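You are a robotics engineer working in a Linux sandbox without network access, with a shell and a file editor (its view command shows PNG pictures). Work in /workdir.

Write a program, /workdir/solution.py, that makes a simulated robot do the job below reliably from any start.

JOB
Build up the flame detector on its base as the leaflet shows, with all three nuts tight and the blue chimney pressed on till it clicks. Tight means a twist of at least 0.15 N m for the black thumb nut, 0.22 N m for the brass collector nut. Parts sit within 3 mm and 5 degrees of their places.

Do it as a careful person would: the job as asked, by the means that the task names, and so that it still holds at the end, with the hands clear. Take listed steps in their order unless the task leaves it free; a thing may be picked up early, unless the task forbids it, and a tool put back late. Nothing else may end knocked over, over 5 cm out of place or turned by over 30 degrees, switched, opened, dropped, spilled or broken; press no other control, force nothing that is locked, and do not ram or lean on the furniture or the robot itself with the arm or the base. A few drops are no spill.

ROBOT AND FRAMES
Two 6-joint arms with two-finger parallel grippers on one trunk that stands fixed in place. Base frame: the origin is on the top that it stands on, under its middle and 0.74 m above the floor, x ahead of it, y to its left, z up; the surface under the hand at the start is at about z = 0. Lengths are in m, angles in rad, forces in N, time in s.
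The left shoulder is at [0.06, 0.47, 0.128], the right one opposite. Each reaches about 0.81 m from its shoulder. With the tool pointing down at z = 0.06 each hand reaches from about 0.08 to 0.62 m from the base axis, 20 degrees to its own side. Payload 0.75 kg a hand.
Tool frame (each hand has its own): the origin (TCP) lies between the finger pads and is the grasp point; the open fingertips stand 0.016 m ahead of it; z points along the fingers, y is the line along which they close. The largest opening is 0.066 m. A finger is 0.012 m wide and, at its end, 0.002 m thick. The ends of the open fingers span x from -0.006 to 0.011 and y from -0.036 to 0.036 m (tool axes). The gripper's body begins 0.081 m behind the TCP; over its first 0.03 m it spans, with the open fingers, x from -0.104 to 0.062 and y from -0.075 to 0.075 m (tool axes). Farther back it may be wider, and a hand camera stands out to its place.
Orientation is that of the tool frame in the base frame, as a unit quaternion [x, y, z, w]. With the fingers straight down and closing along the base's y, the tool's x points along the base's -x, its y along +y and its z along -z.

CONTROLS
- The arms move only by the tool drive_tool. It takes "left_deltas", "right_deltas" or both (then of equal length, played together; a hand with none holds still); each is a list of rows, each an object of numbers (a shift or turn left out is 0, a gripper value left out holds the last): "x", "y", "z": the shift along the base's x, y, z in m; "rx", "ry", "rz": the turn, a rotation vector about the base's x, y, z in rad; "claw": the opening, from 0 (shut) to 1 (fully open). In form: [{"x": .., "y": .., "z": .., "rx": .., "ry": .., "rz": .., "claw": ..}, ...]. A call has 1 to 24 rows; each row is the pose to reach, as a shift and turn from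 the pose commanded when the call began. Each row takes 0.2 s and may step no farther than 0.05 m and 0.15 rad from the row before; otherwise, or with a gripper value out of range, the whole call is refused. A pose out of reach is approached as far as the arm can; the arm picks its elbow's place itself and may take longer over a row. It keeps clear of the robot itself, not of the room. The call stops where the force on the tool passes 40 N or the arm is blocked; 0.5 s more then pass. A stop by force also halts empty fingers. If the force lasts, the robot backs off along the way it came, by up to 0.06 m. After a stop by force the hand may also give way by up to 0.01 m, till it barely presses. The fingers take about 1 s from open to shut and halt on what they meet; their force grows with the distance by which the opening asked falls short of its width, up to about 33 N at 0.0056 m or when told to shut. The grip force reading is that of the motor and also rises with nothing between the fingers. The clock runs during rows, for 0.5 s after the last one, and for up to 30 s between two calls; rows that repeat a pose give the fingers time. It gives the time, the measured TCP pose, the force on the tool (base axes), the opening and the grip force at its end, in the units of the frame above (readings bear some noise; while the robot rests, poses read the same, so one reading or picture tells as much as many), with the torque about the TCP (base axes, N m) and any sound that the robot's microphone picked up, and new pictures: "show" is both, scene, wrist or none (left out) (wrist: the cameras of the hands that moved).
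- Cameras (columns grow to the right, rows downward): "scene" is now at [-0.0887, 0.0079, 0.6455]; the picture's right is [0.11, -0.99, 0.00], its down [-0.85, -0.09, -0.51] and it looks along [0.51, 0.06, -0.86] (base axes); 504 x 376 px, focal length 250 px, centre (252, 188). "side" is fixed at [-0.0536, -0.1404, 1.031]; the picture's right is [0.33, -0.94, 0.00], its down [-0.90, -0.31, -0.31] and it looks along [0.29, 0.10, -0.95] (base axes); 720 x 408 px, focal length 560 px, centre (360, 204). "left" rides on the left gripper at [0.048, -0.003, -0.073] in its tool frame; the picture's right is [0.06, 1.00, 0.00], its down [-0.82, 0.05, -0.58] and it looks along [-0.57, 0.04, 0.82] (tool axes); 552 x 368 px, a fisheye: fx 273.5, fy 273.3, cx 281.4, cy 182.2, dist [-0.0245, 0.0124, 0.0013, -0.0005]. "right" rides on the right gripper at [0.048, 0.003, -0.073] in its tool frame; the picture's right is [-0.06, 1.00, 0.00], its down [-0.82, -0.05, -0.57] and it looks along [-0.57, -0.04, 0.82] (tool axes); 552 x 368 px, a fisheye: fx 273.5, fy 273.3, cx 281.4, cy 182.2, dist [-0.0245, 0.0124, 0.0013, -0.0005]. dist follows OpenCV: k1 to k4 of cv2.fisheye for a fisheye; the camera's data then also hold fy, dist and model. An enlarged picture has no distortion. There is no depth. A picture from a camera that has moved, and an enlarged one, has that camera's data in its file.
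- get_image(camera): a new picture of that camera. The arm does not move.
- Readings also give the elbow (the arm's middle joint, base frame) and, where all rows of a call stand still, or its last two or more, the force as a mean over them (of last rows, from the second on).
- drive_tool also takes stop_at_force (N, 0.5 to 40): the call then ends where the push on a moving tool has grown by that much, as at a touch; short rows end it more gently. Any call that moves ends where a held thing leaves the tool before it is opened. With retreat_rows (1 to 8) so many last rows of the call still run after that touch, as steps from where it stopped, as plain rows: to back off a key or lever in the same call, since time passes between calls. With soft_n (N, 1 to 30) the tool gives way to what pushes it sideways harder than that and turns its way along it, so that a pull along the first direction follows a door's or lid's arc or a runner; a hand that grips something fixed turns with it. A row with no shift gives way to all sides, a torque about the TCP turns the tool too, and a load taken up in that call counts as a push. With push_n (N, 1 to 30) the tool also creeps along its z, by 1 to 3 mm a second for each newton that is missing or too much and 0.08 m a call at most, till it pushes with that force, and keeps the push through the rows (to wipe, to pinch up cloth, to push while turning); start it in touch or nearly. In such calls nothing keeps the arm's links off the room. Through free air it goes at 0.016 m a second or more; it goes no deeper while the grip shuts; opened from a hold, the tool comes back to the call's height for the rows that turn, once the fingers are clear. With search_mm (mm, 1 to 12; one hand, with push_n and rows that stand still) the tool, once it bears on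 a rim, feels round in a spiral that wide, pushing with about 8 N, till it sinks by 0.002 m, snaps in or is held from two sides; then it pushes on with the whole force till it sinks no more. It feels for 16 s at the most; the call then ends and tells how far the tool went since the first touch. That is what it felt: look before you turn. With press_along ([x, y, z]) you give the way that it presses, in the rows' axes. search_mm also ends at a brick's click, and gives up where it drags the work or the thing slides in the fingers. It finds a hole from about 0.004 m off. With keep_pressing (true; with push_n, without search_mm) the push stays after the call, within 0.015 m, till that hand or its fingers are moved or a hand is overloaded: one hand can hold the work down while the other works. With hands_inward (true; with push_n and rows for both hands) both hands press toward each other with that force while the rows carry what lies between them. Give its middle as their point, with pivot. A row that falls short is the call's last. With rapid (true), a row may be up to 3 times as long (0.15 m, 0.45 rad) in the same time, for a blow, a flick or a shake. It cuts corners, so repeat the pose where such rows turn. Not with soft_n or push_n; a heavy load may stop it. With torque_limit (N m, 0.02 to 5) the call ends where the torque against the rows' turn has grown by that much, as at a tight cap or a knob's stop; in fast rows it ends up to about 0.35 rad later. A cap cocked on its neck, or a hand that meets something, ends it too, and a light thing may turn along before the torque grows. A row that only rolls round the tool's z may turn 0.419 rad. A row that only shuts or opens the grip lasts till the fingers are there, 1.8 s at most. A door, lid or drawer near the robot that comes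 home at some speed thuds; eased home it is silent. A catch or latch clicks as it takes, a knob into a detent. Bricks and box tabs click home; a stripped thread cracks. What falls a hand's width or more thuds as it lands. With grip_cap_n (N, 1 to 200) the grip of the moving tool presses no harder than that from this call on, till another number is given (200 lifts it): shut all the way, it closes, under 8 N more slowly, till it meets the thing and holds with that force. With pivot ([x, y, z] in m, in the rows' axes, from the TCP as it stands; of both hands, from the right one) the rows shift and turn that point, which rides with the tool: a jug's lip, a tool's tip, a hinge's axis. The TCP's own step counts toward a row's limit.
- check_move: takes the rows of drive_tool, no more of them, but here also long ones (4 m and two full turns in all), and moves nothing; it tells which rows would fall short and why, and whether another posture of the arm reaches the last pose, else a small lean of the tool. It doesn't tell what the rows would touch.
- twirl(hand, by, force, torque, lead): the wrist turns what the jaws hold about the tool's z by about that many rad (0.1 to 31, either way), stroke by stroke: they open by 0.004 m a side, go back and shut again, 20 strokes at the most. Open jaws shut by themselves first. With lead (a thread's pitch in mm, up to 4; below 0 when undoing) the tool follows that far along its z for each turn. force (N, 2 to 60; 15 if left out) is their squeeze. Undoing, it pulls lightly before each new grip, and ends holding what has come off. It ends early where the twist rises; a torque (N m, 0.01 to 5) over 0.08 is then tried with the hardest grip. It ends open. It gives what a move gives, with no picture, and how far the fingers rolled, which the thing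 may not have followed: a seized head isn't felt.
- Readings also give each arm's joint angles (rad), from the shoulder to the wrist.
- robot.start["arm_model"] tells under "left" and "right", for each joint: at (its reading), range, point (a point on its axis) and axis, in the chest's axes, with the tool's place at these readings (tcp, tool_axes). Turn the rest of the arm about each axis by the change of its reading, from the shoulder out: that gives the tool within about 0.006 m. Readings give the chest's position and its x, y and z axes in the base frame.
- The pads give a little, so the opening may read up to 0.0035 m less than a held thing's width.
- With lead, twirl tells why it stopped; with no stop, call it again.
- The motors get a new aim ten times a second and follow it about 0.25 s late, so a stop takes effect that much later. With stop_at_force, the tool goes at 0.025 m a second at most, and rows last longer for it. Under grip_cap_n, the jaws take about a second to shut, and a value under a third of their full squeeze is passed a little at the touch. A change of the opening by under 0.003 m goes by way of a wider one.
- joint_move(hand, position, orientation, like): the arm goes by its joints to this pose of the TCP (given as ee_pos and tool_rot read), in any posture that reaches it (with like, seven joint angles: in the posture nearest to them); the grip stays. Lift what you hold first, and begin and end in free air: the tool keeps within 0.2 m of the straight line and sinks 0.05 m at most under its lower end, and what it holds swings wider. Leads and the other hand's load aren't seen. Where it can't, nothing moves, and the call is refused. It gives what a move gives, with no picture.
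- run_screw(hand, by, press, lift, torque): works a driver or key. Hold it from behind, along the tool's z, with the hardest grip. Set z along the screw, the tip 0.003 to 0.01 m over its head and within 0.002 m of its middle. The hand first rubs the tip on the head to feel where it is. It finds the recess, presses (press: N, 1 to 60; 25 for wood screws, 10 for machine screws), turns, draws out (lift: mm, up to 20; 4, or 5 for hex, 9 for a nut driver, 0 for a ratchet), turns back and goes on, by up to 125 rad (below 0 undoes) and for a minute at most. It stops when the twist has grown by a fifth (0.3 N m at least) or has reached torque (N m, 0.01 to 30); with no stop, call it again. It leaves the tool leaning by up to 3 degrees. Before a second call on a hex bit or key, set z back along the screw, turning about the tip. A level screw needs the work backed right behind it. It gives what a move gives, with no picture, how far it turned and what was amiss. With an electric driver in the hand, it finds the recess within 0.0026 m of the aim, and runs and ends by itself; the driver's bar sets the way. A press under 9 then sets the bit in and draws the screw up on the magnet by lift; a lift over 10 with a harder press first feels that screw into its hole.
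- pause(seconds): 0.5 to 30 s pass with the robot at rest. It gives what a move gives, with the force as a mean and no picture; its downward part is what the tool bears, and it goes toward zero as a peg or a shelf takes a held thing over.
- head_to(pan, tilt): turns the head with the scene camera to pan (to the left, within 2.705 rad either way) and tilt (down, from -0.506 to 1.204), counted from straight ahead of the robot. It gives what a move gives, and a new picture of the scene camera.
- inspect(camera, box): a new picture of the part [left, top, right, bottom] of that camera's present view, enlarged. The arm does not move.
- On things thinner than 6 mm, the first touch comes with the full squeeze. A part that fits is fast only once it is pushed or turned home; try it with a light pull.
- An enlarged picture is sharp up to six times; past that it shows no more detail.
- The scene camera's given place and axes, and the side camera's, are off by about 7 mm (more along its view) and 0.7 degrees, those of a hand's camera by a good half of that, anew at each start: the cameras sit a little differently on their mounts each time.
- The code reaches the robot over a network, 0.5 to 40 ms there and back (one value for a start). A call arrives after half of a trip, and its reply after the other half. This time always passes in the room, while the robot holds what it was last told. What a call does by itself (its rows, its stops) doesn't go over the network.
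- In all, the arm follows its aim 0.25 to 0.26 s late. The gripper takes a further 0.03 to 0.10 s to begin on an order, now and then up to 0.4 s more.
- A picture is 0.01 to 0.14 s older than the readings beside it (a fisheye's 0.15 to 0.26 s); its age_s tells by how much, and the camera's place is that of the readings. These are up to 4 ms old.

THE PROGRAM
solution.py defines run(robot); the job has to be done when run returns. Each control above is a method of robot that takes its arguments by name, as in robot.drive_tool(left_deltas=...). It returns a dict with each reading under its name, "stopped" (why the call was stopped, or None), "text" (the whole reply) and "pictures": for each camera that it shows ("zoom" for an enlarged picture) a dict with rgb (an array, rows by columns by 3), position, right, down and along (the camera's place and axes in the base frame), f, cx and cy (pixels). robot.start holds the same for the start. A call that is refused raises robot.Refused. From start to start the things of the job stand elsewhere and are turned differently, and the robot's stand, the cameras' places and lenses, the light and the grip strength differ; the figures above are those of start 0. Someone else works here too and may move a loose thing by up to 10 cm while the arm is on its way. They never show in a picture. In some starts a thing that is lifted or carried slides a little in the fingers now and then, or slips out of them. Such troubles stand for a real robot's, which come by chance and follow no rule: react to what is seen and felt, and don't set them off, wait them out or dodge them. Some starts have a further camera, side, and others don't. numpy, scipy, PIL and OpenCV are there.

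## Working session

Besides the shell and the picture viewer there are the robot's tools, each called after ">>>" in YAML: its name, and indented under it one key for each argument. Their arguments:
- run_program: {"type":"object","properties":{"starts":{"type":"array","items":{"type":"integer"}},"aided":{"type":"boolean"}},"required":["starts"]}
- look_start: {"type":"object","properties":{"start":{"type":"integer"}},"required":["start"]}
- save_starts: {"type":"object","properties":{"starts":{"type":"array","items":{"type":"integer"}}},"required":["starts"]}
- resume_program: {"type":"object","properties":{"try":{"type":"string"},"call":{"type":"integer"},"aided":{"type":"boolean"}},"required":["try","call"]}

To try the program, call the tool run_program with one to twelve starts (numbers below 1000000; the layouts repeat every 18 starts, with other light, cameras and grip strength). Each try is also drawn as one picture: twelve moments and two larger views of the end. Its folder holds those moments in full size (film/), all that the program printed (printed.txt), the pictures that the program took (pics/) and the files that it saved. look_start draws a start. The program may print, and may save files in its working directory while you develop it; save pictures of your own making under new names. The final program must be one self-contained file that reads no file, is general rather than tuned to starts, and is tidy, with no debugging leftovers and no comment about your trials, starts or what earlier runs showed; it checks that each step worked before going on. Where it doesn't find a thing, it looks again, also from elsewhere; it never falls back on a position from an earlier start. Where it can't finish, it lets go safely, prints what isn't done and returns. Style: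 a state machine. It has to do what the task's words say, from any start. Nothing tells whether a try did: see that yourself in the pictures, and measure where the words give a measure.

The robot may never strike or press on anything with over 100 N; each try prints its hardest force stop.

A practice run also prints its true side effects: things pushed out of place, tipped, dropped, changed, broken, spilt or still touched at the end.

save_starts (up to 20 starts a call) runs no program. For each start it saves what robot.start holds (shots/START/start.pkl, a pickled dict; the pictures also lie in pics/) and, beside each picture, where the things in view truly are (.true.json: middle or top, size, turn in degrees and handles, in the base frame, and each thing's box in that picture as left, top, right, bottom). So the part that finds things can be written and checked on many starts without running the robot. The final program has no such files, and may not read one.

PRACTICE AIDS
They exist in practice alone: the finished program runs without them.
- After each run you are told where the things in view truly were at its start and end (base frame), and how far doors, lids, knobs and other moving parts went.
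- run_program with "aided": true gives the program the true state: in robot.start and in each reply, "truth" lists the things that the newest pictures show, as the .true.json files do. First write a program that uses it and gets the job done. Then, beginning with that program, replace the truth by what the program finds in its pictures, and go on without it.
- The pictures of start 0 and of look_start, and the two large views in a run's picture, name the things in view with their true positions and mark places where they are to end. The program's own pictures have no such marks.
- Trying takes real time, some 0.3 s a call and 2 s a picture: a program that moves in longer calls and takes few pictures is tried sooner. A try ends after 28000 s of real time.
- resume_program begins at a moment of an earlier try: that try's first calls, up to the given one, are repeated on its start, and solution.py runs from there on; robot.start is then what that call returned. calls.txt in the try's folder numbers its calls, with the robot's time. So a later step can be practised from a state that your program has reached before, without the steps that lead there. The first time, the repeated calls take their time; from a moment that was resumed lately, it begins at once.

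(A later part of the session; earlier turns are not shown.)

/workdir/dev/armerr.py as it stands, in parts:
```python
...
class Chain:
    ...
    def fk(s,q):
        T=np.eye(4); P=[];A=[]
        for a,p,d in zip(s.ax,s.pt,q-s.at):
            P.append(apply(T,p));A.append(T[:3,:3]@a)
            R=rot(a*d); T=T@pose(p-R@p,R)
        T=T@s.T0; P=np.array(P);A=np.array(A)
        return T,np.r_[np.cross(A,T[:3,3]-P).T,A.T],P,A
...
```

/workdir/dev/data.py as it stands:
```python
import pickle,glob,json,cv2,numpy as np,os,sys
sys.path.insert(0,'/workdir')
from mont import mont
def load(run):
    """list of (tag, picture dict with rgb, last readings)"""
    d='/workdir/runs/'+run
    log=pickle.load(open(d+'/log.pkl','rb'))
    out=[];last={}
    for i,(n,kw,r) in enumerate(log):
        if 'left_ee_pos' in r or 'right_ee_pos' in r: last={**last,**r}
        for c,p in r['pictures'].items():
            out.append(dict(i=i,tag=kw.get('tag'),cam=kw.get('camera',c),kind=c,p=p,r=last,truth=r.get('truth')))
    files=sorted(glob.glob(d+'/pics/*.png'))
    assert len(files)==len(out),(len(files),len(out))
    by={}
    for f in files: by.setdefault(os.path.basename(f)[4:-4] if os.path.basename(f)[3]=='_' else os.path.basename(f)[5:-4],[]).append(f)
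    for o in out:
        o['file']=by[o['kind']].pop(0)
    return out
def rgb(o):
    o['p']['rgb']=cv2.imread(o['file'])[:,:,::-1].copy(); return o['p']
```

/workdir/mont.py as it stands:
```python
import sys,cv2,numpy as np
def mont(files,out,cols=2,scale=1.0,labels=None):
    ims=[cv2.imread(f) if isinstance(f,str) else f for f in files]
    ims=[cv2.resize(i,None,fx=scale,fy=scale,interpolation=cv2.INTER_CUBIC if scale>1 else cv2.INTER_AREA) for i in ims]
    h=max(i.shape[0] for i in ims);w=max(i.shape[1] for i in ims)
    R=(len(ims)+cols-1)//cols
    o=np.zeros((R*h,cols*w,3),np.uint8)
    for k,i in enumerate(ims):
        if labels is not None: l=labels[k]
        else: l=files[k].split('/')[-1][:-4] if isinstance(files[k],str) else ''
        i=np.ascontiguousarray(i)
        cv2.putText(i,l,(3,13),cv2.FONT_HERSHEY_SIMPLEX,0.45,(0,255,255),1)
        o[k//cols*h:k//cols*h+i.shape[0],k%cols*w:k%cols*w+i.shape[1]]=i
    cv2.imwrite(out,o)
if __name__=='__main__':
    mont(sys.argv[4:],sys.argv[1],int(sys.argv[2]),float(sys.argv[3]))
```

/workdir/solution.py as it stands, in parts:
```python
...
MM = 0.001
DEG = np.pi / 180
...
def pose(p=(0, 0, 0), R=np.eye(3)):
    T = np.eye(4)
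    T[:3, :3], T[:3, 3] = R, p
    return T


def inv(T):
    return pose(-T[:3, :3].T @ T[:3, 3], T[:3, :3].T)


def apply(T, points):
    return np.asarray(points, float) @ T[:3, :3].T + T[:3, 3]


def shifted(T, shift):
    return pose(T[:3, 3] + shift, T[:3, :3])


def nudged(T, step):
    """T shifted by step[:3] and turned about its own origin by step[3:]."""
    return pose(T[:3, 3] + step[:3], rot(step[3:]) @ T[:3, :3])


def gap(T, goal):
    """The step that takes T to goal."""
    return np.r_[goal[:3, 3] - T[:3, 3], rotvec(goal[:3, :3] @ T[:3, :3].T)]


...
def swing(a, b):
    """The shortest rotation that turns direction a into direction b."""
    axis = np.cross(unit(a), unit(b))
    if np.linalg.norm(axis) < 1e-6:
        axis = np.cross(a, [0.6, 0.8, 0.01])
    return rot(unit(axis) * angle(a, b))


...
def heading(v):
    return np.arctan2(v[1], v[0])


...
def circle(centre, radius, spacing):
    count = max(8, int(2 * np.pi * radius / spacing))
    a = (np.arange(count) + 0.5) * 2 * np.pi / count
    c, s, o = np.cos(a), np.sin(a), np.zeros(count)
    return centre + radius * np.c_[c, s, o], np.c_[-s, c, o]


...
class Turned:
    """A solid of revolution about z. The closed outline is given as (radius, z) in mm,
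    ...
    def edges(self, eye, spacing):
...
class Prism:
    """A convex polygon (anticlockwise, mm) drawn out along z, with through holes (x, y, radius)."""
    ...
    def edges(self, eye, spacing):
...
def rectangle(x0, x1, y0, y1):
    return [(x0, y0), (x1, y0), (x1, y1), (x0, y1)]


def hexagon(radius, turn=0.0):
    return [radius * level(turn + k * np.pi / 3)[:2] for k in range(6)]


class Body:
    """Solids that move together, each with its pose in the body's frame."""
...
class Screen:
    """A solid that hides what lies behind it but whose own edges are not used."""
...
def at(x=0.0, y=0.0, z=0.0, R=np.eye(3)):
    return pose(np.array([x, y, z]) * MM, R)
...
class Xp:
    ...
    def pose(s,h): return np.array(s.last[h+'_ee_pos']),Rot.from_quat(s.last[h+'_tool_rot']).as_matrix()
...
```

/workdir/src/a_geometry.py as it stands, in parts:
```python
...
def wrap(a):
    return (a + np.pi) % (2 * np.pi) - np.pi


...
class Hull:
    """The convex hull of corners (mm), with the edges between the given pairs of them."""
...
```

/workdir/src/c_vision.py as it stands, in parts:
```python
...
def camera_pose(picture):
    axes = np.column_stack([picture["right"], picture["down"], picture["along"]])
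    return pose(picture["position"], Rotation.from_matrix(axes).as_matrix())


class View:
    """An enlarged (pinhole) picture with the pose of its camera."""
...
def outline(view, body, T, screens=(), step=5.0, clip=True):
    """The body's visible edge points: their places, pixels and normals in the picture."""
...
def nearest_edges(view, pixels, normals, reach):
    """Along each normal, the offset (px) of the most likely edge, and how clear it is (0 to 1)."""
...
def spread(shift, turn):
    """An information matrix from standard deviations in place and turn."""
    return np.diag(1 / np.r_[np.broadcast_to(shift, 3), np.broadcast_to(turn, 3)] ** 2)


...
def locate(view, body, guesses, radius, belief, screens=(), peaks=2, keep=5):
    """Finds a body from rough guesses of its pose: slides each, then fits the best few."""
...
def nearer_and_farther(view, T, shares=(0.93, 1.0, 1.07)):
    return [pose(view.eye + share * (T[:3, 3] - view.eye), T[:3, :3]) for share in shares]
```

```bash
cd /workdir/dev; cat > /tmp/c.py <<'E'
import sys; sys.path.insert(0,'/workdir/dev')
import os; os.chdir('/workdir/dev')
from armerr import *
np.set_printoptions(precision=4)
for s in (0,7):
    st=pickle.load(open(f'/workdir/shots/{s}/start.pkl','rb'))
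    for h in('left','right'):
        ch=Chain(st,h); T,J,P,A=ch.fk(np.zeros(6)); print(s,h,st['chest position']); print(np.c_[P,A]); print(T[:3])
print(st['arm_model']['left']); print({k:v for k,v in st.items() if k not in('pictures','arm_model','text')})
E
python3 /tmp/c.py; python3 -c "
import sys; sys.path.insert(0,'/workdir')
from mont import mont
import glob
mont([sorted(glob.glob(f'/workdir/runs/005_start{s}/pics/*_scene.png'))[-1] for s in (0,4,6,7,8)]+[sorted(glob.glob('/workdir/runs/006_start5/pics/*_scene.png'))[-1]],'/tmp/a.png',3,1)"
```

```text
0 left [0.0, 0.0001, 0.1279]
[[ 0.06    0.4701  0.0799  0.      0.     -1.    ]
 [ 0.06    0.4701  0.1279  0.0001  1.      0.    ]
 [ 0.1196  0.4701  0.4279  0.0001  1.     -0.    ]
 [ 0.1195  0.4701  0.6279 -0.     -0.0001 -1.    ]
 [ 0.1195  0.4701  0.7279 -0.      1.     -0.    ]
 [ 0.1194  0.4701  0.8326 -0.0001  0.0001 -1.    ]]
[[ 1.      0.0008 -0.0008  0.1193]
 [-0.0008  1.     -0.      0.4701]
 [ 0.0008  0.      1.      0.9276]]
0 right [0.0, 0.0001, 0.1279]
[[ 0.06   -0.4699  0.0799  0.      0.      1.    ]
 [ 0.06   -0.4699  0.1279 -0.0001  1.      0.    ]
 [ 0.1195 -0.4699  0.4279 -0.0001  1.     -0.    ]
 [ 0.1195 -0.4699  0.6279  0.      0.0001  1.    ]
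 [ 0.1195 -0.4699  0.7279 -0.0001  1.      0.    ]
 [ 0.1194 -0.4699  0.8326 -0.0001  0.      1.    ]]
[[ 1.     -0.0008 -0.0009  0.1194]
 [ 0.0008  1.     -0.     -0.4699]
 [ 0.0009  0.      1.      0.9276]]
7 left [-0.0, -0.0002, 0.1282]
[[ 0.06    0.4698  0.0802  0.      0.     -1.    ]
 [ 0.06    0.4698  0.1282  0.      1.      0.    ]
 [ 0.1195  0.4698  0.4282  0.      1.     -0.    ]
 [ 0.1195  0.4698  0.6282  0.0001 -0.     -1.    ]
 [ 0.1195  0.4698  0.7282  0.      1.     -0.    ]
 [ 0.1195  0.4698  0.833   0.0001  0.0001 -1.    ]]
[[ 1.      0.0009 -0.0009  0.1194]
 [-0.0009  1.     -0.      0.4698]
 [ 0.0009  0.      1.      0.928 ]]
7 right [-0.0, -0.0002, 0.1282]
[[ 0.06   -0.4702  0.0802  0.      0.      1.    ]
 [ 0.06   -0.4702  0.1282  0.0001  1.      0.    ]
 [ 0.1196 -0.4702  0.4283  0.0001  1.     -0.    ]
 [ 0.1196 -0.4702  0.6282 -0.0001  0.      1.    ]
 [ 0.1196 -0.4702  0.7282  0.      1.     -0.0001]
 [ 0.1196 -0.4702  0.8329 -0.      0.0001  1.    ]]
[[ 1.     -0.0008 -0.0008  0.1195]
 [ 0.0008  1.      0.0001 -0.4702]
 [ 0.0008 -0.0001  1.      0.9279]]
{'at': [0.92014, 0.3749, 0.0, 0.98611, 0.0, 1.79856, 0.91351], 'range': [[-3.05433, 3.05433], [-1.81514, 1.22173], [0.0, 0.0], [0.03491, 3.10669], [-3.05433, 3.05433], [-1.8326, 2.19911], [-3.05433, 3.05433]], 'point': [[0.06, 0.47, -0.048], [0.06, 0.47, 0.0], [0.06, 0.47, 0.0], [0.1601, 0.3385, 0.2574], [0.2786, 0.1829, 0.2991], [0.3378, 0.105, 0.3199], [0.3367, 0.1065, 0.2152]], 'axis': [[0.0, 0.0, -1.0], [0.7957, 0.6057, 0.0], [0.0, 0.0, 0.0], [0.7957, 0.6057, 0.0], [-0.5924, 0.7782, -0.2083], [0.7957, 0.6057, 0.0], [0.0109, -0.0142, 0.9998]], 'slides': [False, False, False, False, False, False, False], 'tcp': [0.3357, 0.1079, 0.1202], 'tool_axes': [[-0.9999, 0.0057, 0.0101], [0.0059, 0.9999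, 0.0142], [-0.0101, 0.0142, -0.9998]]}
{'stopped': None, 't': 0.0, 'left_ee_pos': [0.3356, 0.1079, 0.2482], 'left_tool_rot': [0.002, 1.0, 0.007, -0.005], 'left_contact_force': [-0.2, 1.3, 0.0], 'left_ft_torque': [0.02, 0.01, 0.01], 'left_grip_width': 0.0661, 'left_grip_force': 0.1, 'left_joint angles': [0.92, 0.375, 0.0, 0.986, 0.0, 1.798, 0.913], 'left_elbow': [0.1596, 0.3373, 0.3859], 'right_ee_pos': [0.2921, -0.1989, 0.2844], 'right_tool_rot': [-0.003, 1.0, -0.004, -0.004], 'right_contact_force': [0.0, 0.2, -0.6], 'right_ft_torque': [0.01, -0.02, 0.0], 'right_grip_width': 0.0658, 'right_grip_force': 0.1, 'right_joint angles': [0.862, 0.017, 0.0, 1.361, 0.002, 1.775, 0.857], 'right_elbow': [0.102, -0.4212, 0.428], 'chest position': [-0.0, -0.0002, 0.1282], 'chest axes': [[1.0, 0.0004, 0.0], [-0.0004, 1.0, 0.0], [0.0, 0.0, 1.0]], 'head pan, tilt': [0.044, 1.054]}
```

View /tmp/a.png

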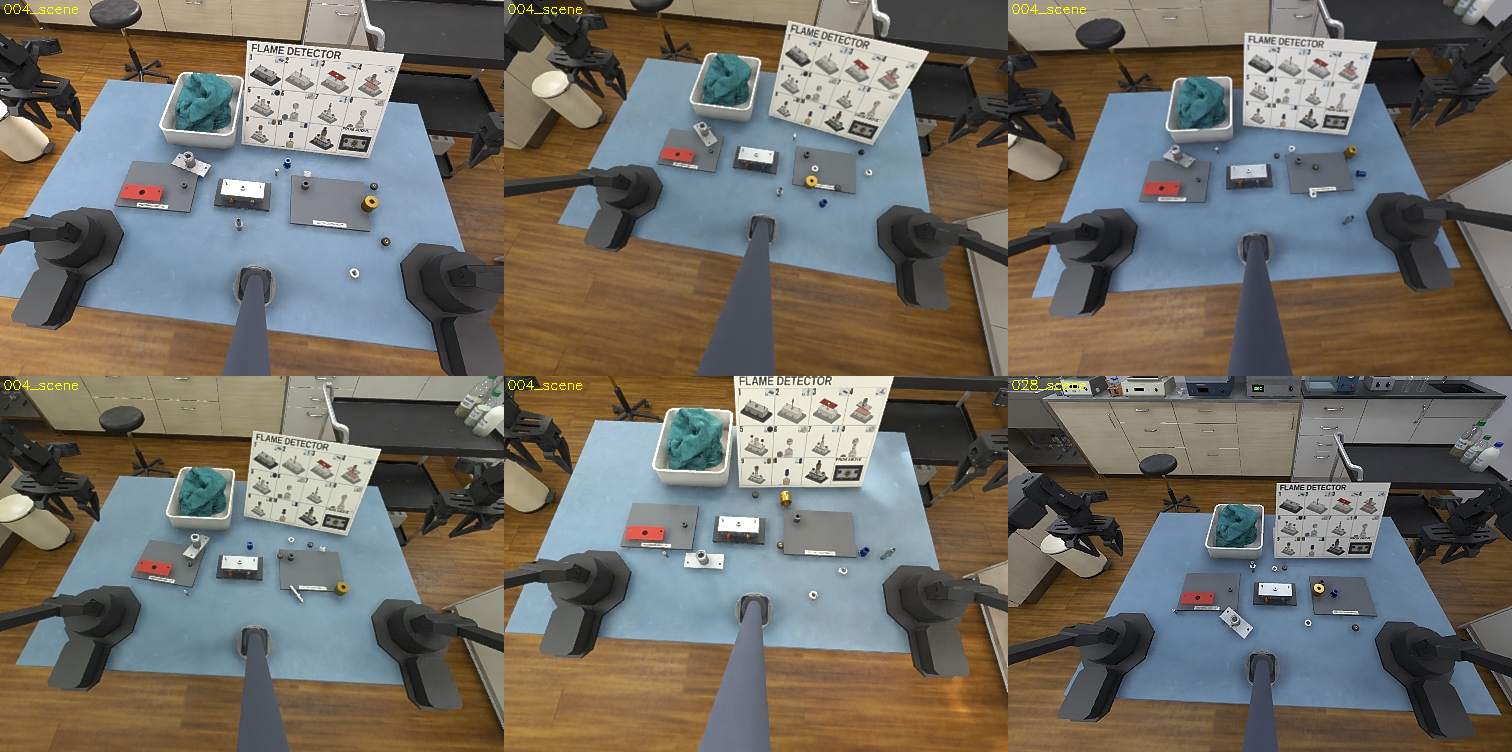

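```bash
cd /workdir/dev; cat > /tmp/v1.py <<'E'
import sys; sys.path.insert(0,'/workdir/dev')
from data import *
ims=[]
for s in (0,3,9):
    L=load(f'006_start{s}')
    ims+=[o['file'] for o in L if o['tag'] in('housing','gasket')]
mont(ims[:6],'/tmp/a.png',3,0.9)
E
python3 /tmp/v1.py; cat /workdir/shots/3/pics/*scene.true.json | python3 -c "
import json,sys
d=json.load(sys.stdin)
print(type(d)); 
for t in (d if isinstance(d,list) else d.get('things',d)): print(t)"
```

```text
<class 'dict'>
{'name': 'flame jet', 'centre': [0.32, 0.282, 0.02], 'size': [0.01, 0.01, 0.04], 'yaw': -34.0, 'tilt': 0, 'foot_top_z': [0.0, 0.04]}
{'name': 'red gasket', 'centre': [0.174, 0.313, 0.019], 'size': [0.116, 0.046, 0.002], 'yaw': -90.0, 'tilt': 0, 'foot_top_z': [0.018, 0.02], 'box': [131, 193, 168, 209]}
{'name': 'detector housing', 'centre': [0.1, 0.109, 0.026], 'size': [0.116, 0.05, 0.052], 'yaw': 99.0, 'tilt': 0, 'foot_top_z': [0.0, 0.052], 'box': [194, 208, 232, 231]}
{'name': 'white insulator', 'centre': [0.01, -0.218, 0.006], 'size': [0.022, 0.022, 0.012], 'yaw': 75.0, 'tilt': 0, 'foot_top_z': [0.0, 0.012], 'box': [314, 234, 322, 241]}
{'name': 'collector tube', 'centre': [0.319, -0.142, 0.033], 'size': [0.021, 0.021, 0.065], 'yaw': 85.0, 'tilt': 0, 'foot_top_z': [0.0, 0.065], 'box': [278, 145, 283, 158]}
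{'name': 'white insulator', 'centre': [0.323, -0.313, 0.006], 'size': [0.022, 0.022, 0.012], 'yaw': 161.0, 'tilt': 0, 'foot_top_z': [0.0, 0.012], 'box': [321, 149, 327, 155]}
{'name': 'black thumb nut', 'centre': [0.251, -0.231, 0.017], 'size': [0.022, 0.022, 0.014], 'yaw': 49.0, 'tilt': 0, 'foot_top_z': [0.01, 0.024], 'box': [304, 165, 311, 171]}
{'name': 'black thumb nut', 'centre': [0.275, -0.361, 0.007], 'size': [0.022, 0.022, 0.014], 'yaw': -82.0, 'tilt': 0, 'foot_top_z': [0.0, 0.014], 'box': [337, 158, 344, 164]}
{'name': 'brass collector nut', 'centre': [0.16, -0.265, 0.027], 'size': [0.038, 0.038, 0.034], 'yaw': -33.0, 'tilt': 0, 'foot_top_z': [0.01, 0.044], 'box': [317, 182, 331, 197]}
{'name': 'blue chimney', 'centre': [0.171, -0.378, 0.014], 'size': [0.024, 0.024, 0.028], 'yaw': 84.0, 'tilt': 0, 'foot_top_z': [0.0, 0.028], 'box': [349, 181, 359, 190]}
{'name': 'detector leaflet', 'centre': [0.463, -0.191, 0.133], 'size': [0.42, 0.193, 0.265], 'yaw': -87.0, 'tilt': 0, 'foot_top_z': [0.0, 0.265], 'box': [226, 45, 362, 152]}
{'name': 'detector base', 'centre': [0.205, 0.01, 0.03], 'size': [0.16, 0.09, 0.06], 'yaw': -90.0, 'tilt': 0, 'foot_top_z': [0.0, 0.06], 'box': [217, 173, 265, 201]}
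{'name': 'collector board', 'centre': [0.21, -0.24, 0.016], 'size': [0.22, 0.16, 0.032], 'yaw': -90.0, 'tilt': 0, 'foot_top_z': [0.0, 0.032], 'box': [277, 158, 349, 204]}
{'name': 'teal t-shirt', 'centre': [0.508, 0.191, 0.054], 'corners': [[0.398, 0.156, 0.02], [0.602, 0.112, 0.069], [0.623, 0.268, 0.017], [0.409, 0.261, 0.016]], 'top_z': 0.151, 'box': [165, 94, 216, 141]}
{'name': 'housing board', 'centre': [0.21, 0.275, 0.013], 'size': [0.22, 0.16, 0.025], 'yaw': -90.0, 'tilt': 0, 'foot_top_z': [0.0, 0.025], 'box': [127, 169, 197, 217]}
{'name': 'white laundry tub', 'centre': [0.51, 0.18, 0.038], 'size': [0.23, 0.28, 0.075], 'yaw': -90.0, 'tilt': 0, 'foot_top_z': [0.0, 0.075], 'box': [154, 87, 223, 153]}
```

View /tmp/a.png

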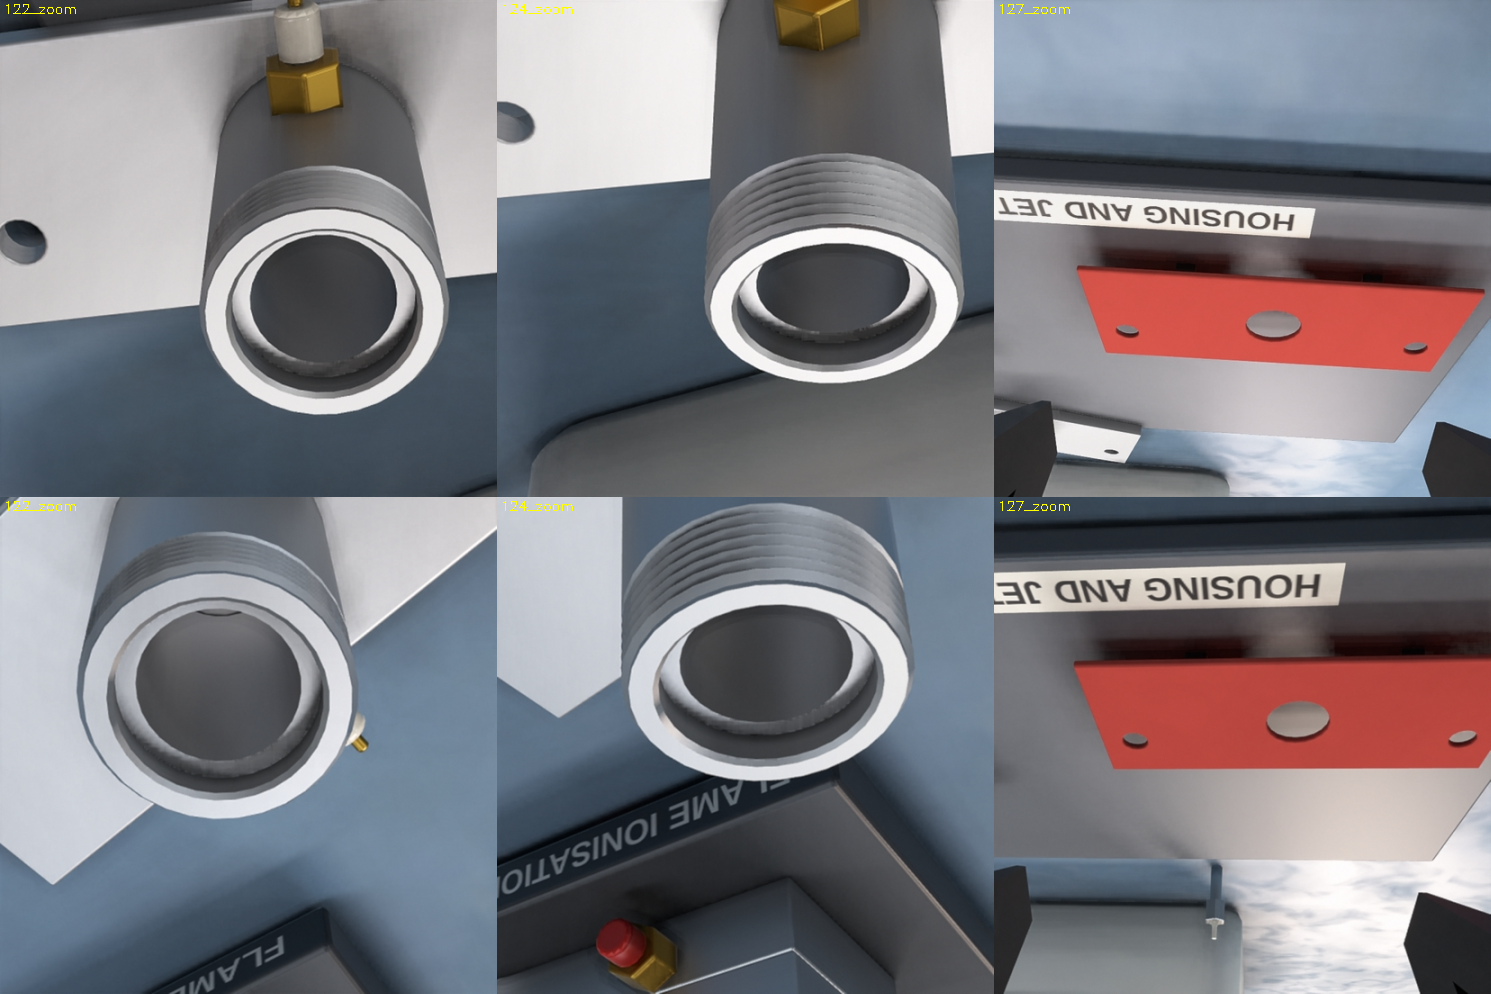

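```bash
cd /workdir
cat > src/b_parts.py <<'E'


# ---------------------------------------------------------------------------
# The things of the job (mm; each stands on its origin with z up, as it is fitted)
# ---------------------------------------------------------------------------

STUDS = [(8, 48), (8, -48)]
STUD = Turned([(0, 40), (3, 40), (3, 55), (2, 56), (0, 56)])
GAS_FITTING = Screen(Prism(rectangle(-43, -20, -6, 6), 16, 30))
BASE = Body(Prism(rectangle(-45, 45, -80, 80), 0, 10), Prism(rectangle(-25, 25, -60, 60), 10, 40),
            Turned([(3.3, 40, 0), (8, 40), (8, 47.6), (7.6, 48), (4.3, 48), (3.3, 47)]),
            *[(STUD, at(x, y)) for x, y in STUDS], (GAS_FITTING, at(0, 28)), (GAS_FITTING, at(0, -28)))
STUD_HOLES = [(x, y, 3.75) for x, y in STUDS]

BODIES = dict(
    jet=Body(Turned([(0, 0), (3, 0), (3, 20), (0, 20)]), Prism(hexagon(5.75), 20, 31),
             Turned([(0, 31), (1.9, 31), (1.2, 40), (0, 40)])),
    gasket=Body(Prism(rectangle(-23, 23, -58, 58), 0, 2, STUD_HOLES + [(0, 0, 8.75)], foot_shows=False)),
    housing=Body(Prism(rectangle(-23, 23, -58, 58), 0, 5, STUD_HOLES),
                 Turned([(9.5, 5, 0), (15, 5), (15, 51), (14, 52), (11.8, 52), (11.2, 51.2), (11.2, 46), (9.5, 46)]),
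                 Screen(Prism(rectangle(-32, -12, -5, 5), 17, 30))),
    thumb=Body(Turned([(3, 0), (7, 0), (7, 4), (10.6, 4), (10.6, 14), (4.3, 14), (3, 14)])),
    insulator=Body(Turned([(7.1, 0), (10.4, 0), (10.8, 0.4), (10.8, 11.6), (10.4, 12), (7.1, 12), (6.3, 11.2),
                           (6.3, 0.8)])),
    tube=Body(Turned([(4.9, 0), (6, 0), (6, 37), (10.7, 37), (10.7, 39), (6, 39), (6, 65), (4.9, 65)])),
    brass=Body(Turned([(15.4, 0), (18, 0), (18, 14), (18.6, 14), (18.6, 34), (7.5, 34), (7.5, 30), (15.4, 30, 0)])),
    chimney=Body(Turned([(6.3, 0), (12, 0), (12, 4), (10, 6), (10, 27.5), (9.5, 28), (6.3, 28)])))

FINGERTIP = 16 * MM


def fingers(opening):
    """Both fingers in the tool frame: their ends with edges, the rest as a screen."""
    end = [(8.4, 0, 16), (-1.6, 0, 16), (8.4, 1.6, 16), (-1.6, 1.6, 16)]
    middle = [(13.5, 2.5, -10), (-10.8, 2.5, -10), (13.5, 13.3, -10), (-10.8, 13.3, -10)]
    root = [(22, 6, -50), (-25, 6, -50), (22, 32, -50), (-25, 32, -50)]
    solids = []
    for side in (-1, 1):
        def placed(corners):
            return [(x, side * (y + opening / 2 / MM), z) for x, y, z in corners]
        solids += [Hull(placed(end + middle), [(0, 1), (0, 2), (1, 5), (2, 6)]), Hull(placed(middle + root))]
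    return Body(*solids)
E
cat > src/d_arm.py <<'E'


# ---------------------------------------------------------------------------
# An arm with its gripper and hand camera
# ---------------------------------------------------------------------------

FULL_OPENING = 66 * MM
DOWN = np.diag([-1.0, 1.0, -1.0])
ROW_NAMES = ("x", "y", "z", "rx", "ry", "rz")
JOINT_RANGES = np.array([(-2.9, 2.9), (-1.5, 1.35), (0.4, 2.75), (-1.7, 1.7), (0.25, 2.1), (-2.9, 2.9)])
JOINT_PLAY = np.array([0.022, 0.045, 0.025, 0.025, 0.025, 0.03])


def about_z(a):
    return np.array([[np.cos(a), -np.sin(a), 0], [np.sin(a), np.cos(a), 0], [0, 0, 1]])


def about_y(a):
    return np.array([[np.cos(a), 0, np.sin(a)], [0, 1, 0], [-np.sin(a), 0, np.cos(a)]])


class Arm:
    """Poses are those of the true tool: the joint readings corrected by the estimated offsets."""

    def __init__(self, robot, side):
        self.robot, self.side = robot, side
        model = robot.start["arm_model"][side]
        shoulder, elbow, wrist, tcp = np.array([model["point"][k] for k in (1, 3, 5)] + [model["tcp"]])
        self.shoulder = shoulder + robot.start["chest position"]
        self.lengths = np.linalg.norm([elbow - shoulder, wrist - elbow, tcp - wrist], axis=1)
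        self.offsets = np.zeros(6)
        self.note(robot.start)
        self.lens = robot.start["pictures"][side]
        self.mount = inv(self.tool) @ camera_pose(self.lens)

    def forward(self, q):
        upper, fore = about_z(q[0]) @ about_y(q[1]), about_z(q[0]) @ about_y(q[1] + q[2])
        R = fore @ about_z(q[3]) @ about_y(q[4]) @ about_z(q[5])
        return pose(self.shoulder + np.c_[upper[:, 2], fore[:, 2], R[:, 2]] @ self.lengths, R)

    def joints(self, T):
        upper, fore, hand = self.lengths
        w = T[:3, 3] - hand * T[:3, 2] - self.shoulder
        bend = np.arccos(np.clip((w @ w - upper ** 2 - fore ** 2) / (2 * upper * fore), -1, 1))
        lean = np.arctan2(np.hypot(w[0], w[1]), w[2]) - np.arctan2(fore * np.sin(bend), upper + fore * np.cos(bend))
        R = (about_z(heading(w)) @ about_y(lean + bend)).T @ T[:3, :3]
        return np.array([heading(w), lean, bend, heading(R[:, 2]), np.arccos(np.clip(R[2, 2], -1, 1)),
                         np.arctan2(R[2, 1], -R[2, 0])])

    def leeway(self, T):
        """How far (rad) the joints stay from the ends of their useful ranges at this pose."""
        q = self.joints(T) - self.offsets
        return min((q - JOINT_RANGES[:, 0]).min(), (JOINT_RANGES[:, 1] - q).min())

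    def note(self, reply):
        def reading(name):
            return reply[f"{self.side}_{name}"]
        self.q = self.joints(pose(reading("ee_pos"), Rotation.from_quat(reading("tool_rot")).as_matrix()))
        self.opening, self.force = reading("grip_width"), np.array(reading("contact_force"))
        return reply

    @property
    def tool(self):
        return self.forward(self.q + self.offsets)

    def play(self, postures, opening=None, **options):
        """Runs rows through these true joint postures, in as many calls as it takes."""
        reply = None
        for batch in np.array_split(np.array(postures), (len(postures) + 23) // 24):
            origin = self.forward(self.q)
            rows = [dict(zip(ROW_NAMES, gap(origin, self.forward(q - self.offsets)).tolist())) for q in batch]
            if opening is not None:
                rows = [dict(row, claw=float(np.clip(opening / FULL_OPENING, 0, 1))) for row in rows]
            reply = self.note(self.robot.drive_tool(**{f"{self.side}_deltas": rows}, **options))
            if reply["stopped"]:
                break
        return reply

    def line(self, start, goal, pace):
        """Postures along a straight line, with the wrist turning the way its joints allow."""
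        q0, q1 = self.joints(start), self.joints(goal)
        turn = np.abs(q1 - q0) @ [1, 0.3, 0.3, 1, 0.3, 1]
        count = int(max(np.linalg.norm((goal - start)[:3, 3]) / pace, turn / 0.11)) + 1
        while True:
            poses = [pose(start[:3, 3] + share * (goal - start)[:3, 3], self.forward(q0 + share * (q1 - q0))[:3, :3])
                     for share in np.linspace(0, 1, count + 1)]
            if max(np.linalg.norm(gap(a, b)[3:]) for a, b in zip(poses, poses[1:])) < 0.125:
                return [self.joints(T) for T in poses[1:]]
            count += 1 + count // 5

    def move(self, *goals, pace=0.035, hold=0, **options):
        postures, start = [], self.tool
        for goal in goals:
            postures += self.line(start, goal, pace)
            start = goal
        return self.play(postures + postures[-1:] * hold, **options)

    def run_up(self, goal, way):
        """The joint offsets from which every joint meets the goal as it will go on moving along the way."""
        q = self.joints(goal)
        onward = self.joints(shifted(goal, 0.002 * way)) - q
        share = np.where(np.abs(onward) > 2e-4, np.sign(onward), 1)
        return -share * np.maximum(np.abs(onward) * 8, JOINT_PLAY * np.where(np.abs(onward) > 2e-4, 1, 0.8))

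    def approach(self, goal, way=-Z, via=(), **options):
        """Backs off and comes to the goal with the friction and play of all joints taken up from one side."""
        q, back = self.joints(goal), self.run_up(goal, way)
        postures, start = [], self.tool
        for point in [*via, self.forward(q + back)]:
            postures += self.line(start, point, 0.035)
            start = point
        return self.play(postures + [q + share * back for share in (1, 0.7, 0.4, 0.15, 0, 0, 0)], **options)

    def settle(self, goal, way=-Z, within=0.5 * MM, tries=3):
        """Repeats the approach until the tool rests at the goal, sideways to the way."""
        for _ in range(tries):
            reply = self.approach(goal, way)
            miss = gap(self.tool, goal)[:3]
            if reply["stopped"] or np.linalg.norm(miss - way * (miss @ way)) < within:
                break
        return reply

    def grip(self, opening, rows=1, **options):
        row = {"claw": float(np.clip(opening / FULL_OPENING, 0, 1))}
        return self.note(self.robot.drive_tool(**{f"{self.side}_deltas": [row] * (1 + rows)}, **options))

    def look(self, points, margin=8 * MM):
        """An enlarged picture of the hand camera round these points."""
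        camera = self.tool @ self.mount
        local = apply(inv(camera), points)
        off_axis = np.arctan2(np.hypot(local[:, 0], local[:, 1]), local[:, 2])
        bent = off_axis * np.polyval([*self.lens["dist"][::-1], 1], off_axis ** 2)
        pixels = self.lens["f"] * (bent / np.hypot(local[:, 0], local[:, 1]))[:, None] * local[:, :2]
        pixels += self.lens["cx"], self.lens["cy"]
        margin *= self.lens["f"] / np.linalg.norm(local, axis=1).mean()
        size = np.array(self.lens["rgb"].shape[1::-1])
        low = np.clip(pixels.min(0) - margin, 0, size - 60)
        high = np.clip(pixels.max(0) + margin, low + 60, size)
        reply = self.robot.inspect(camera=self.side, box=[int(v) for v in (*low, *high)])
        return View(reply["pictures"]["zoom"], camera)

    def hand(self):
        return fingers(self.opening), self.tool

    def find_fingers(self):
        """Corrects the camera's place on the hand by where it sees the fingertips."""
        body, T = self.hand()
        view = self.look(apply(T, [(x, y * self.opening, 0.01) for x in (-0.02, 0.015) for y in (-0.6, 0.6)]))
        found = locate(view, body, nearer_and_farther(view, T, (0.9, 0.95, 1, 1.05, 1.1)), 14 * MM,
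                       spread(6 * MM, 0.1 * DEG), peaks=1)
        if found.support > 0.6:
            self.mount = inv(found.T) @ view.T
        return found
E
cat > dev/record.py <<'E'


# ---- dev only: log all calls ----
import pickle as _pickle, time as _time
class _Recorder:
    def __init__(s,robot):
        s._r=robot; s.start=robot.start; s.Refused=robot.Refused; s.log=[]; s._rec('start',{},robot.start)
    def _rec(s,name,kw,r):
        d={k:v for k,v in r.items() if k!='pictures'}
        d['pictures']={c:{a:b for a,b in p.items() if a!='rgb'} for c,p in r.get('pictures',{}).items()}
        s.log.append((name,kw,d))
    def __getattr__(s,name):
        def call(**kw):
            try: r=getattr(s._r,name)(**kw)
            except s.Refused as e:
                s.log.append((name,kw,{'refused':str(e),'pictures':{}})); print('  #%d REFUSED'%(len(s.log)-1),name,e); raise
            s._rec(name,kw,r)
            if r.get('stopped'): print('  #%d STOPPED'%(len(s.log)-1),name,r['stopped'])
            return r
        return call
_run=run
def run(robot):
    rec=_Recorder(robot); t0=_time.time()
    try: _run(rec)
    finally:
        _pickle.dump(rec.log,open('log.pkl','wb')); print('calls',len(rec.log),'wall',round(_time.time()-t0),'cpu',round(_time.process_time()))
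E
cat > dev/build.sh <<'E'
#!/bin/bash
# build.sh extra files... : concatenates src (a..d) + extras + recorder
cd /workdir; cat src/a_*.py src/b_*.py src/c_*.py src/d_*.py "$@" dev/record.py > solution.py; python3 -m py_compile solution.py && wc -l solution.py
E
chmod +x dev/build.sh
cat > dev/e5.py <<'E'

np.set_printoptions(precision=2,suppress=True,linewidth=200)
NAMES=dict(jet='flame jet',gasket='red gasket',housing='detector housing',thumb='black thumb nut',insulator='white insulator',tube='collector tube',brass='brass collector nut',chimney='blue chimney')
H=dict(jet=40,gasket=2,housing=52,thumb=14,insulator=12,tube=65,brass=34,chimney=28)
W=dict(jet=11,gasket=46,housing=30,thumb=22,insulator=22,tube=12,brass=38,chimney=20)
TIP=dict(jet=22,gasket=-3,housing=36,thumb=6,insulator=6.5,tube=43,brass=18,chimney=10)
def corners(body,T):
    p=body.edges(np.array([1.,1,1]),0.005)[0]; lo,hi=p.min(0),p.max(0)
    return apply(T,[(x,y,z) for x in(lo[0],hi[0]) for y in(lo[1],hi[1]) for z in(lo[2],hi[2])])
def draw(view,items,name,screens=()):
    im=view.rgb[:,:,::-1].copy()
    for body,T in items:
        _,px,n=outline(view,body,T,screens,step=5)
        if len(px)==0: continue
        off,cl=nearest_edges(view,px,n,2)
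        for p,o,c in zip(px,off,cl): cv2.circle(im,(int(p[0]*16),int(p[1]*16)),12,(0,255,0) if c>0.4 and abs(o)<1 else (0,0,255),-1,cv2.LINE_AA,4)
    cv2.imwrite(name+'.jpg',im)
class Job:
    def __init__(s,robot):
        s.robot=robot; s.arms={h:Arm(robot,h) for h in('left','right')}; s.truth=robot.start['truth']
        c=[t for t in s.truth if t['name']=='detector base'][0]['centre']; s.base=pose([c[0],c[1],0]); s.placed=[]; s.obs={'left':[],'right':[]}
    def n(s): return len(s.robot.log)-1
    def assembly(s): return Body(*BASE.members,*[(BODIES[k],T) for k,T in s.placed])
    def park(s,a):
        sg=1 if a.side=='left' else -1; T=a.tool
        a.move(shifted(T,Z*max(0,0.17-T[2,3])),pose([0.25,sg*0.45,0.22],DOWN),pace=0.045)
    def see_base(s,a,guess=None,screens=(),tag='base'):
        T=s.base if guess is None else guess; body=s.assembly()
        v=a.look(apply(T,[(x,y,0.03) for x in(-.04,.04) for y in(-.07,.07)]))
        sc=[a.hand(),*screens]
        if guess is None: f=locate(v,body,[nudged(G,np.r_[0,0,0,0,0,t]) for G in nearer_and_farther(v,T) for t in(-.05,0,.05)],0.03,spread(0.02,0.1),sc,keep=3)
        else: f=fit([v],body,T,spread(0.005,0.03),sc)
        draw(v,[(body,f.T)],f'{s.n():03d}_{tag}',sc)
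        e=gap(s.base,f.T); print(s.n(),tag,a.side,round(f.support,2),e[:3]/MM,e[3:]/DEG)
        if f.support>0.5: s.obs[a.side].append((a.q.copy(),s.base@inv(f.T)@a.tool))
        return f.T
    def calib(s,a):
        d=a.offsets.copy(); Wt=np.r_[[1/0.002]*3,[1/(0.6*DEG)]*3]
        def res(d): return np.concatenate([gap(a.forward(q+d),T)*Wt for q,T in s.obs[a.side]]+[d/(3*DEG)])
        from scipy.optimize import least_squares
        r=least_squares(res,d); a.offsets=r.x; print('offsets',a.offsets/DEG,'rms',r.fun.std())
    def out(s,a,p): return heading(p-a.shoulder)
    def wake(s,a):
        c=s.base[:3,3]+[0,0,0.04]; o=s.out(a,c)
        for k,(yaw,tilt,d) in enumerate(((0,0.45,0.11),(0,0.0,0.075),(0.9,0.15,0.08),(-0.9,0.15,0.08))):
            R=about_z(o)@about_y(-tilt)@about_z(yaw)@DOWN; T=pose(c-R@np.array([-0.012,0,d]),R)
            a.approach(T,via=[shifted(T,Z*0.03)] if k==0 else (),opening=0.045)
            if k==0:
                m=a.mount; f=a.find_fingers(); print('fingers',f.support,gap(m,a.mount)[:3]/MM)
            s.see_base(a); s.calib(a)
    def pick(s,a,kind,t,yaw=None,x=0.0):
        c=np.array(t['centre']); big=kind in('gasket','housing'); body=BODIES[kind]
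        P=pose(c-Z*H[kind]/2*MM,about_z((t['yaw']+90)*DEG) if big else np.eye(3))
        def grasp(P):
            R=about_z(yaw if yaw is not None else s.out(a,c))@DOWN
            if big: R=P[:3,:3]@about_z(yaw)@DOWN
            return pose(apply(P,Z*(TIP[kind]*MM+FINGERTIP))-R[:,0]*x,R)
        op=min(W[kind]*MM+0.018,0.066); clear=(H[kind]-TIP[kind])*MM
        G=shifted(grasp(P),Z*(clear+0.025))
        a.approach(G,via=[pose([*a.tool[:2,3],0.16],a.tool[:3,:3]),pose([*G[:2,3],0.16],G[:3,:3])],opening=op)
        v=a.look(corners(body,P),0.012); sc=[a.hand()]
        Rs=[about_z(k*10*DEG) for k in range(6)] if kind=='jet' else [np.eye(3)]
        f=locate(v,body,[g for R in Rs for g in nearer_and_farther(v,P@pose(R=R))],0.015,spread(0.008,[0.7*DEG,0.7*DEG,0.1]),sc)
        draw(v,[(body,f.T)],f'{s.n():03d}_{kind}',sc); print(s.n(),kind,round(f.support,2),gap(P,f.T)[:3]/MM,gap(P,f.T)[3:]/DEG); P=f.T
        if kind=='jet':
            h=heading(P[:3,0]); o=s.out(a,c); yaw=h+np.round((o-h)/(60*DEG))*60*DEG
        a.approach(shifted(grasp(P),Z*(clear+0.005)))
        v2=a.look(corners(body,P),0.004); sc=[a.hand()]
        f=locate(v2,body,[P],0.004,spread(0.002,[0.7*DEG,0.7*DEG,0.1]),sc)
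        draw(v2,[(body,f.T)],f'{s.n():03d}_{kind}',sc); print(s.n(),kind,round(f.support,2),gap(P,f.T)[:3]/MM,gap(P,f.T)[3:]/DEG); P=f.T
        G=grasp(P); a.settle(shifted(G,Z*(clear+0.003)),within=1*MM,tries=2)
        a.move(G,pace=0.005,hold=1); print('  at grasp',gap(a.tool,G)[:3]/MM,gap(a.tool,G)[3:]/DEG)
        a.grip(0); held=inv(a.tool)@P; print('  shut',a.opening/MM,gap(a.tool,G)[:3]/MM)
        a.move(shifted(a.tool,Z*0.04),pace=0.01,hold=1)
        return s.in_hand(a,kind,held)
    def in_hand(s,a,kind,held,tag='held'):
        body=BODIES[kind]; P=a.tool@held; v=a.look(corners(body,P),0.004); sc=[a.hand()]
        f=locate(v,body,[P],0.004,spread(0.002,3*DEG),sc); draw(v,[(body,f.T),a.hand()],f'{s.n():03d}_{kind}_{tag}',sc)
        new=inv(a.tool)@f.T; print(s.n(),tag,kind,round(f.support,2),'p',new[:3,3]/MM,'axis',new[:2,2]/DEG,'change',gap(held,new)[:3]/MM,gap(held,new)[3:]/DEG,'w',a.opening/MM)
        return new
    def align(s,a,kind,held,seat,entry):
        big=kind in('gasket','housing')
        def tool_for(B,z):
            P=B@seat; P=shifted(P,B[:3,2]*(z*MM-seat[2,3]))
            if not big:
                R=about_z(s.yaw)@DOWN; R=swing(R@held[:3,2],P[:3,2])@R; P=pose(P[:3,3],R@held[:3,:3])
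            return P@inv(held)
        G=tool_for(s.base,entry+15); z=max(0.17,G[2,3]+0.02) if len(s.placed)>2 else 0.15
        a.approach(G,via=[pose([*a.tool[:2,3],z],a.tool[:3,:3]),pose([*G[:2,3],z],G[:3,:3])])
        B=s.see_base(a,screens=[(BODIES[kind],a.tool@held)])
        a.approach(tool_for(B,entry+5))
        held=s.in_hand(a,kind,held); B=s.see_base(a,B,[(BODIES[kind],a.tool@held)])
        a.settle(tool_for(B,entry+4))
        G=tool_for(B,entry+4); print('  aligned',gap(a.tool,G)[:3]/MM,gap(a.tool,G)[3:]/DEG)
        return held,B,lambda z:tool_for(B,z)
    def lower(s,a,at_z,z,pace=0.002):
        G=at_z(z); a.move(G,pace=pace,hold=1); print(s.n(),'  lowered',z,gap(a.tool,G)[:3]/MM,gap(a.tool,G)[3:]/DEG,a.force,a.opening/MM)
    def release(s,a,kind,seat,B):
        a.grip(a.opening+0.012); a.move(shifted(a.tool,Z*0.035),pace=0.01)
        return s.check(a,kind,seat,B)
    def check(s,a,kind,seat,B):
        a.approach(shifted(a.tool,-Z*0.005),opening=0.066); body=BODIES[kind]
        B=s.see_base(a,B,[(body,B@seat)]); P=B@seat; v=a.look(corners(body,P),0.006); sc=[a.hand(),(s.assembly(),B)]
        Rs=[about_z(k*10*DEG) for k in range(6)] if kind=='jet' else [np.eye(3)]
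        f=locate(v,body,[P@pose(R=R) for R in Rs],0.006,spread(0.003,[2*DEG,2*DEG,0.1]),sc); draw(v,[(body,f.T)],f'{s.n():03d}_{kind}_check',sc)
        e=gap(seat,inv(B)@f.T); print(s.n(),'CHECK',kind,round(f.support,2),e[:3]/MM,e[3:]/DEG)
        s.placed.append((kind,seat)); s.calib(a)
    def things(s,kind): return [t for t in s.truth if t['name']==NAMES[kind]]
def run(robot):
    j=Job(robot); L,R=j.arms['left'],j.arms['right']
    j.park(R); j.park(L); a=L; j.wake(a)
    j.yaw=j.out(a,j.base[:3,3])
    held=j.pick(a,'jet',j.things('jet')[0],x=0.002)
    held,B,at_z=j.align(a,'jet',held,at(z=28),48)
    for z in(47,43,36,30): j.lower(a,at_z,z)
    j.in_hand(a,'jet',held,'in'); j.release(a,'jet',at(z=28),B)
    held=j.pick(a,'gasket',j.things('gasket')[0],yaw=-np.pi/2,x=0.002)
    held,B,at_z=j.align(a,'gasket',held,at(z=40),56)
    for z in(55,51,45): j.lower(a,at_z,z)
    j.in_hand(a,'gasket',held,'in'); j.release(a,'gasket',at(z=40),B)
    held=j.pick(a,'housing',j.things('housing')[0],yaw=-0.6,x=0.002)
    held,B,at_z=j.align(a,'housing',held,at(z=42),56)
    for z in(55,51,46,42): j.lower(a,at_z,z)
    j.in_hand(a,'housing',held,'in'); j.release(a,'housing',at(z=42),B)
    j.park(a); a=R; j.wake(a)
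    j.yaw=0.0
    held=j.pick(a,'thumb',j.things('thumb')[0])
    held,B,at_z=j.align(a,'thumb',held,at(8,-48,47),56)
    for z in(56,54,52): j.lower(a,at_z,z,0.001)
    j.in_hand(a,'thumb',held,'in')
    print('checkpoint',j.n()); import pickle
    pickle.dump(dict(held=held,B=B,placed=j.placed,base=j.base,arms={h:(x.offsets,x.mount) for h,x in j.arms.items()}),open('state.pkl','wb'))
    for k in range(3):
        T=a.tool; r=a.note(robot.twirl(hand=a.side,by=1.5,torque=0.2,lead=1.0)); print(j.n(),'twirl',r['t'],r['text'][-500:] if k else r['text'],gap(T,a.tool)[:3]/MM,gap(T,a.tool)[3:]/DEG)
        j.in_hand(a,'thumb',held,'tw')
E
dev/build.sh dev/e5.py; python3 - <<'E'
import json
for s in range(18):
    d=json.load(open(f'/workdir/shots/{s}/pics/'+[f for f in __import__('os').listdir(f'/workdir/shots/{s}/pics') if f.endswith('scene.true.json')][0])); T=d['things'] if 'things' in d else list(d.values())[0]
    g=lambda n:[t for t in T if t['name']==n]
    print(s,g('detector base')[0]['centre'][:2],'jet',[t['centre'][:2] for t in g('flame jet')],'hous',[(t['centre'][:2],t['yaw'],t['tilt']) for t in g('detector housing')],'thumb',[(t['centre'][:2],t['tilt']) for t in g('black thumb nut')])
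E
```

```text
797 solution.py
0 [0.255, 0.06] jet [[0.338, -0.033]] hous [([0.336, 0.236], -108.0, 0)] thumb [([0.327, -0.329], 0), ([0.155, -0.337], 0)]
1 [0.255, -0.04] jet [[0.128, -0.146]] hous [([0.355, 0.296], -78.0, 19)] thumb [([0.236, -0.155], 0), ([0.185, -0.328], 0)]
2 [0.255, 0.06] jet [[0.336, 0.107]] hous [([0.353, 0.443], 103.0, 14)] thumb [([0.388, 0.004], 0), ([0.169, -0.055], 0)]
3 [0.205, 0.01] jet [[0.32, 0.282]] hous [([0.1, 0.109], 99.0, 0)] thumb [([0.251, -0.231], 0), ([0.275, -0.361], 0)]
4 [0.255, 0.06] jet [[0.37, -0.068]] hous [([0.335, 0.272], 44.0, 0)] thumb [([0.187, -0.233], 0), ([0.349, -0.32], 90)]
5 [0.255, -0.04] jet [[0.169, 0.314]] hous [([0.137, 0.095], -127.0, 6)] thumb [([0.136, -0.312], 0), ([0.376, -0.083], 0)]
6 [0.255, 0.01] jet [[0.367, 0.123]] hous [([0.348, 0.264], -121.0, 10)] thumb [([0.336, -0.097], 0), ([0.273, -0.229], 0)]
7 [0.255, 0.06] jet [[0.145, 0.227]] hous [([0.338, 0.227], 158.0, 9)] thumb [([0.367, -0.199], 0), ([0.306, -0.081], 0)]
8 [0.255, 0.06] jet [[0.155, 0.271]] hous [([0.149, 0.158], 91.0, 0)] thumb [([0.392, 0.017], 0), ([0.209, -0.069], 0)]
9 [0.205, 0.01] jet [[0.193, 0.207]] hous [([0.287, 0.33], 103.0, 0)] thumb [([0.312, 0.104], 0), ([0.081, -0.051], 0)]
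10 [0.255, -0.04] jet [[0.379, -0.069]] hous [([0.343, 0.254], -76.0, 0)] thumb [([0.323, -0.24], 0), ([0.151, 0.035], 0)]
11 [0.255, 0.06] jet [[0.37, -0.036]] hous [([0.123, 0.329], -92.0, 0)] thumb [([0.267, -0.348], 0), ([0.138, -0.098], 0)]
12 [0.255, 0.06] jet [[0.292, 0.207]] hous [([0.367, 0.445], 81.0, 10)] thumb [([0.364, -0.111], 0), ([0.137, -0.006], 0)]
13 [0.255, 0.06] jet [[0.244, 0.289]] hous [([0.341, 0.334], 177.0, 0)] thumb [([0.358, 0.069], 0), ([0.304, -0.063], 90)]
14 [0.255, 0.06] jet [[0.176, 0.256]] hous [([0.334, 0.217], 175.0, 0)] thumb [([0.366, 0.122], 0), ([0.185, 0.135], 0)]
15 [0.255, -0.04] jet [[0.165, -0.104]] hous [([0.326, 0.163], -61.0, 0)] thumb [([0.274, -0.216], 0), ([0.337, -0.026], 0)]
16 [0.255, 0.06] jet [[0.216, 0.437]] hous [([0.144, 0.223], -14.0, 6)] thumb [([0.313, -0.176], 0), ([0.364, -0.293], 0)]
17 [0.255, 0.06] jet [[0.148, 0.333]] hous [([0.142, 0.19], -120.0, 7)] thumb [([0.169, 0.038], 0), ([0.348, 0.035], 0)]
```

```bash
cd /workdir; python3 - <<'E'
s=open('dev/e5.py').read()
s=s.replace("held=j.pick(a,'housing',j.things('housing')[0],yaw=-0.6,x=0.002)","t=j.things('housing')[0]; turn=wrap((t['yaw']+90)*DEG); held=j.pick(a,'housing',t,yaw=-0.9-turn/2,x=0.002)")
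s=s.replace("j.park(a); a=R; j.wake(a)\n    j.yaw=0.0","j.yaw=-47*DEG")
s=s.replace("j.things('thumb')[0])","max(j.things('thumb'),key=lambda t:t['centre'][1]))").replace("at(8,-48,47)","at(8,48,47)")
open('dev/e5.py','w').write(s)
E
dev/build.sh dev/e5.py
```

```text
796 solution.py
```

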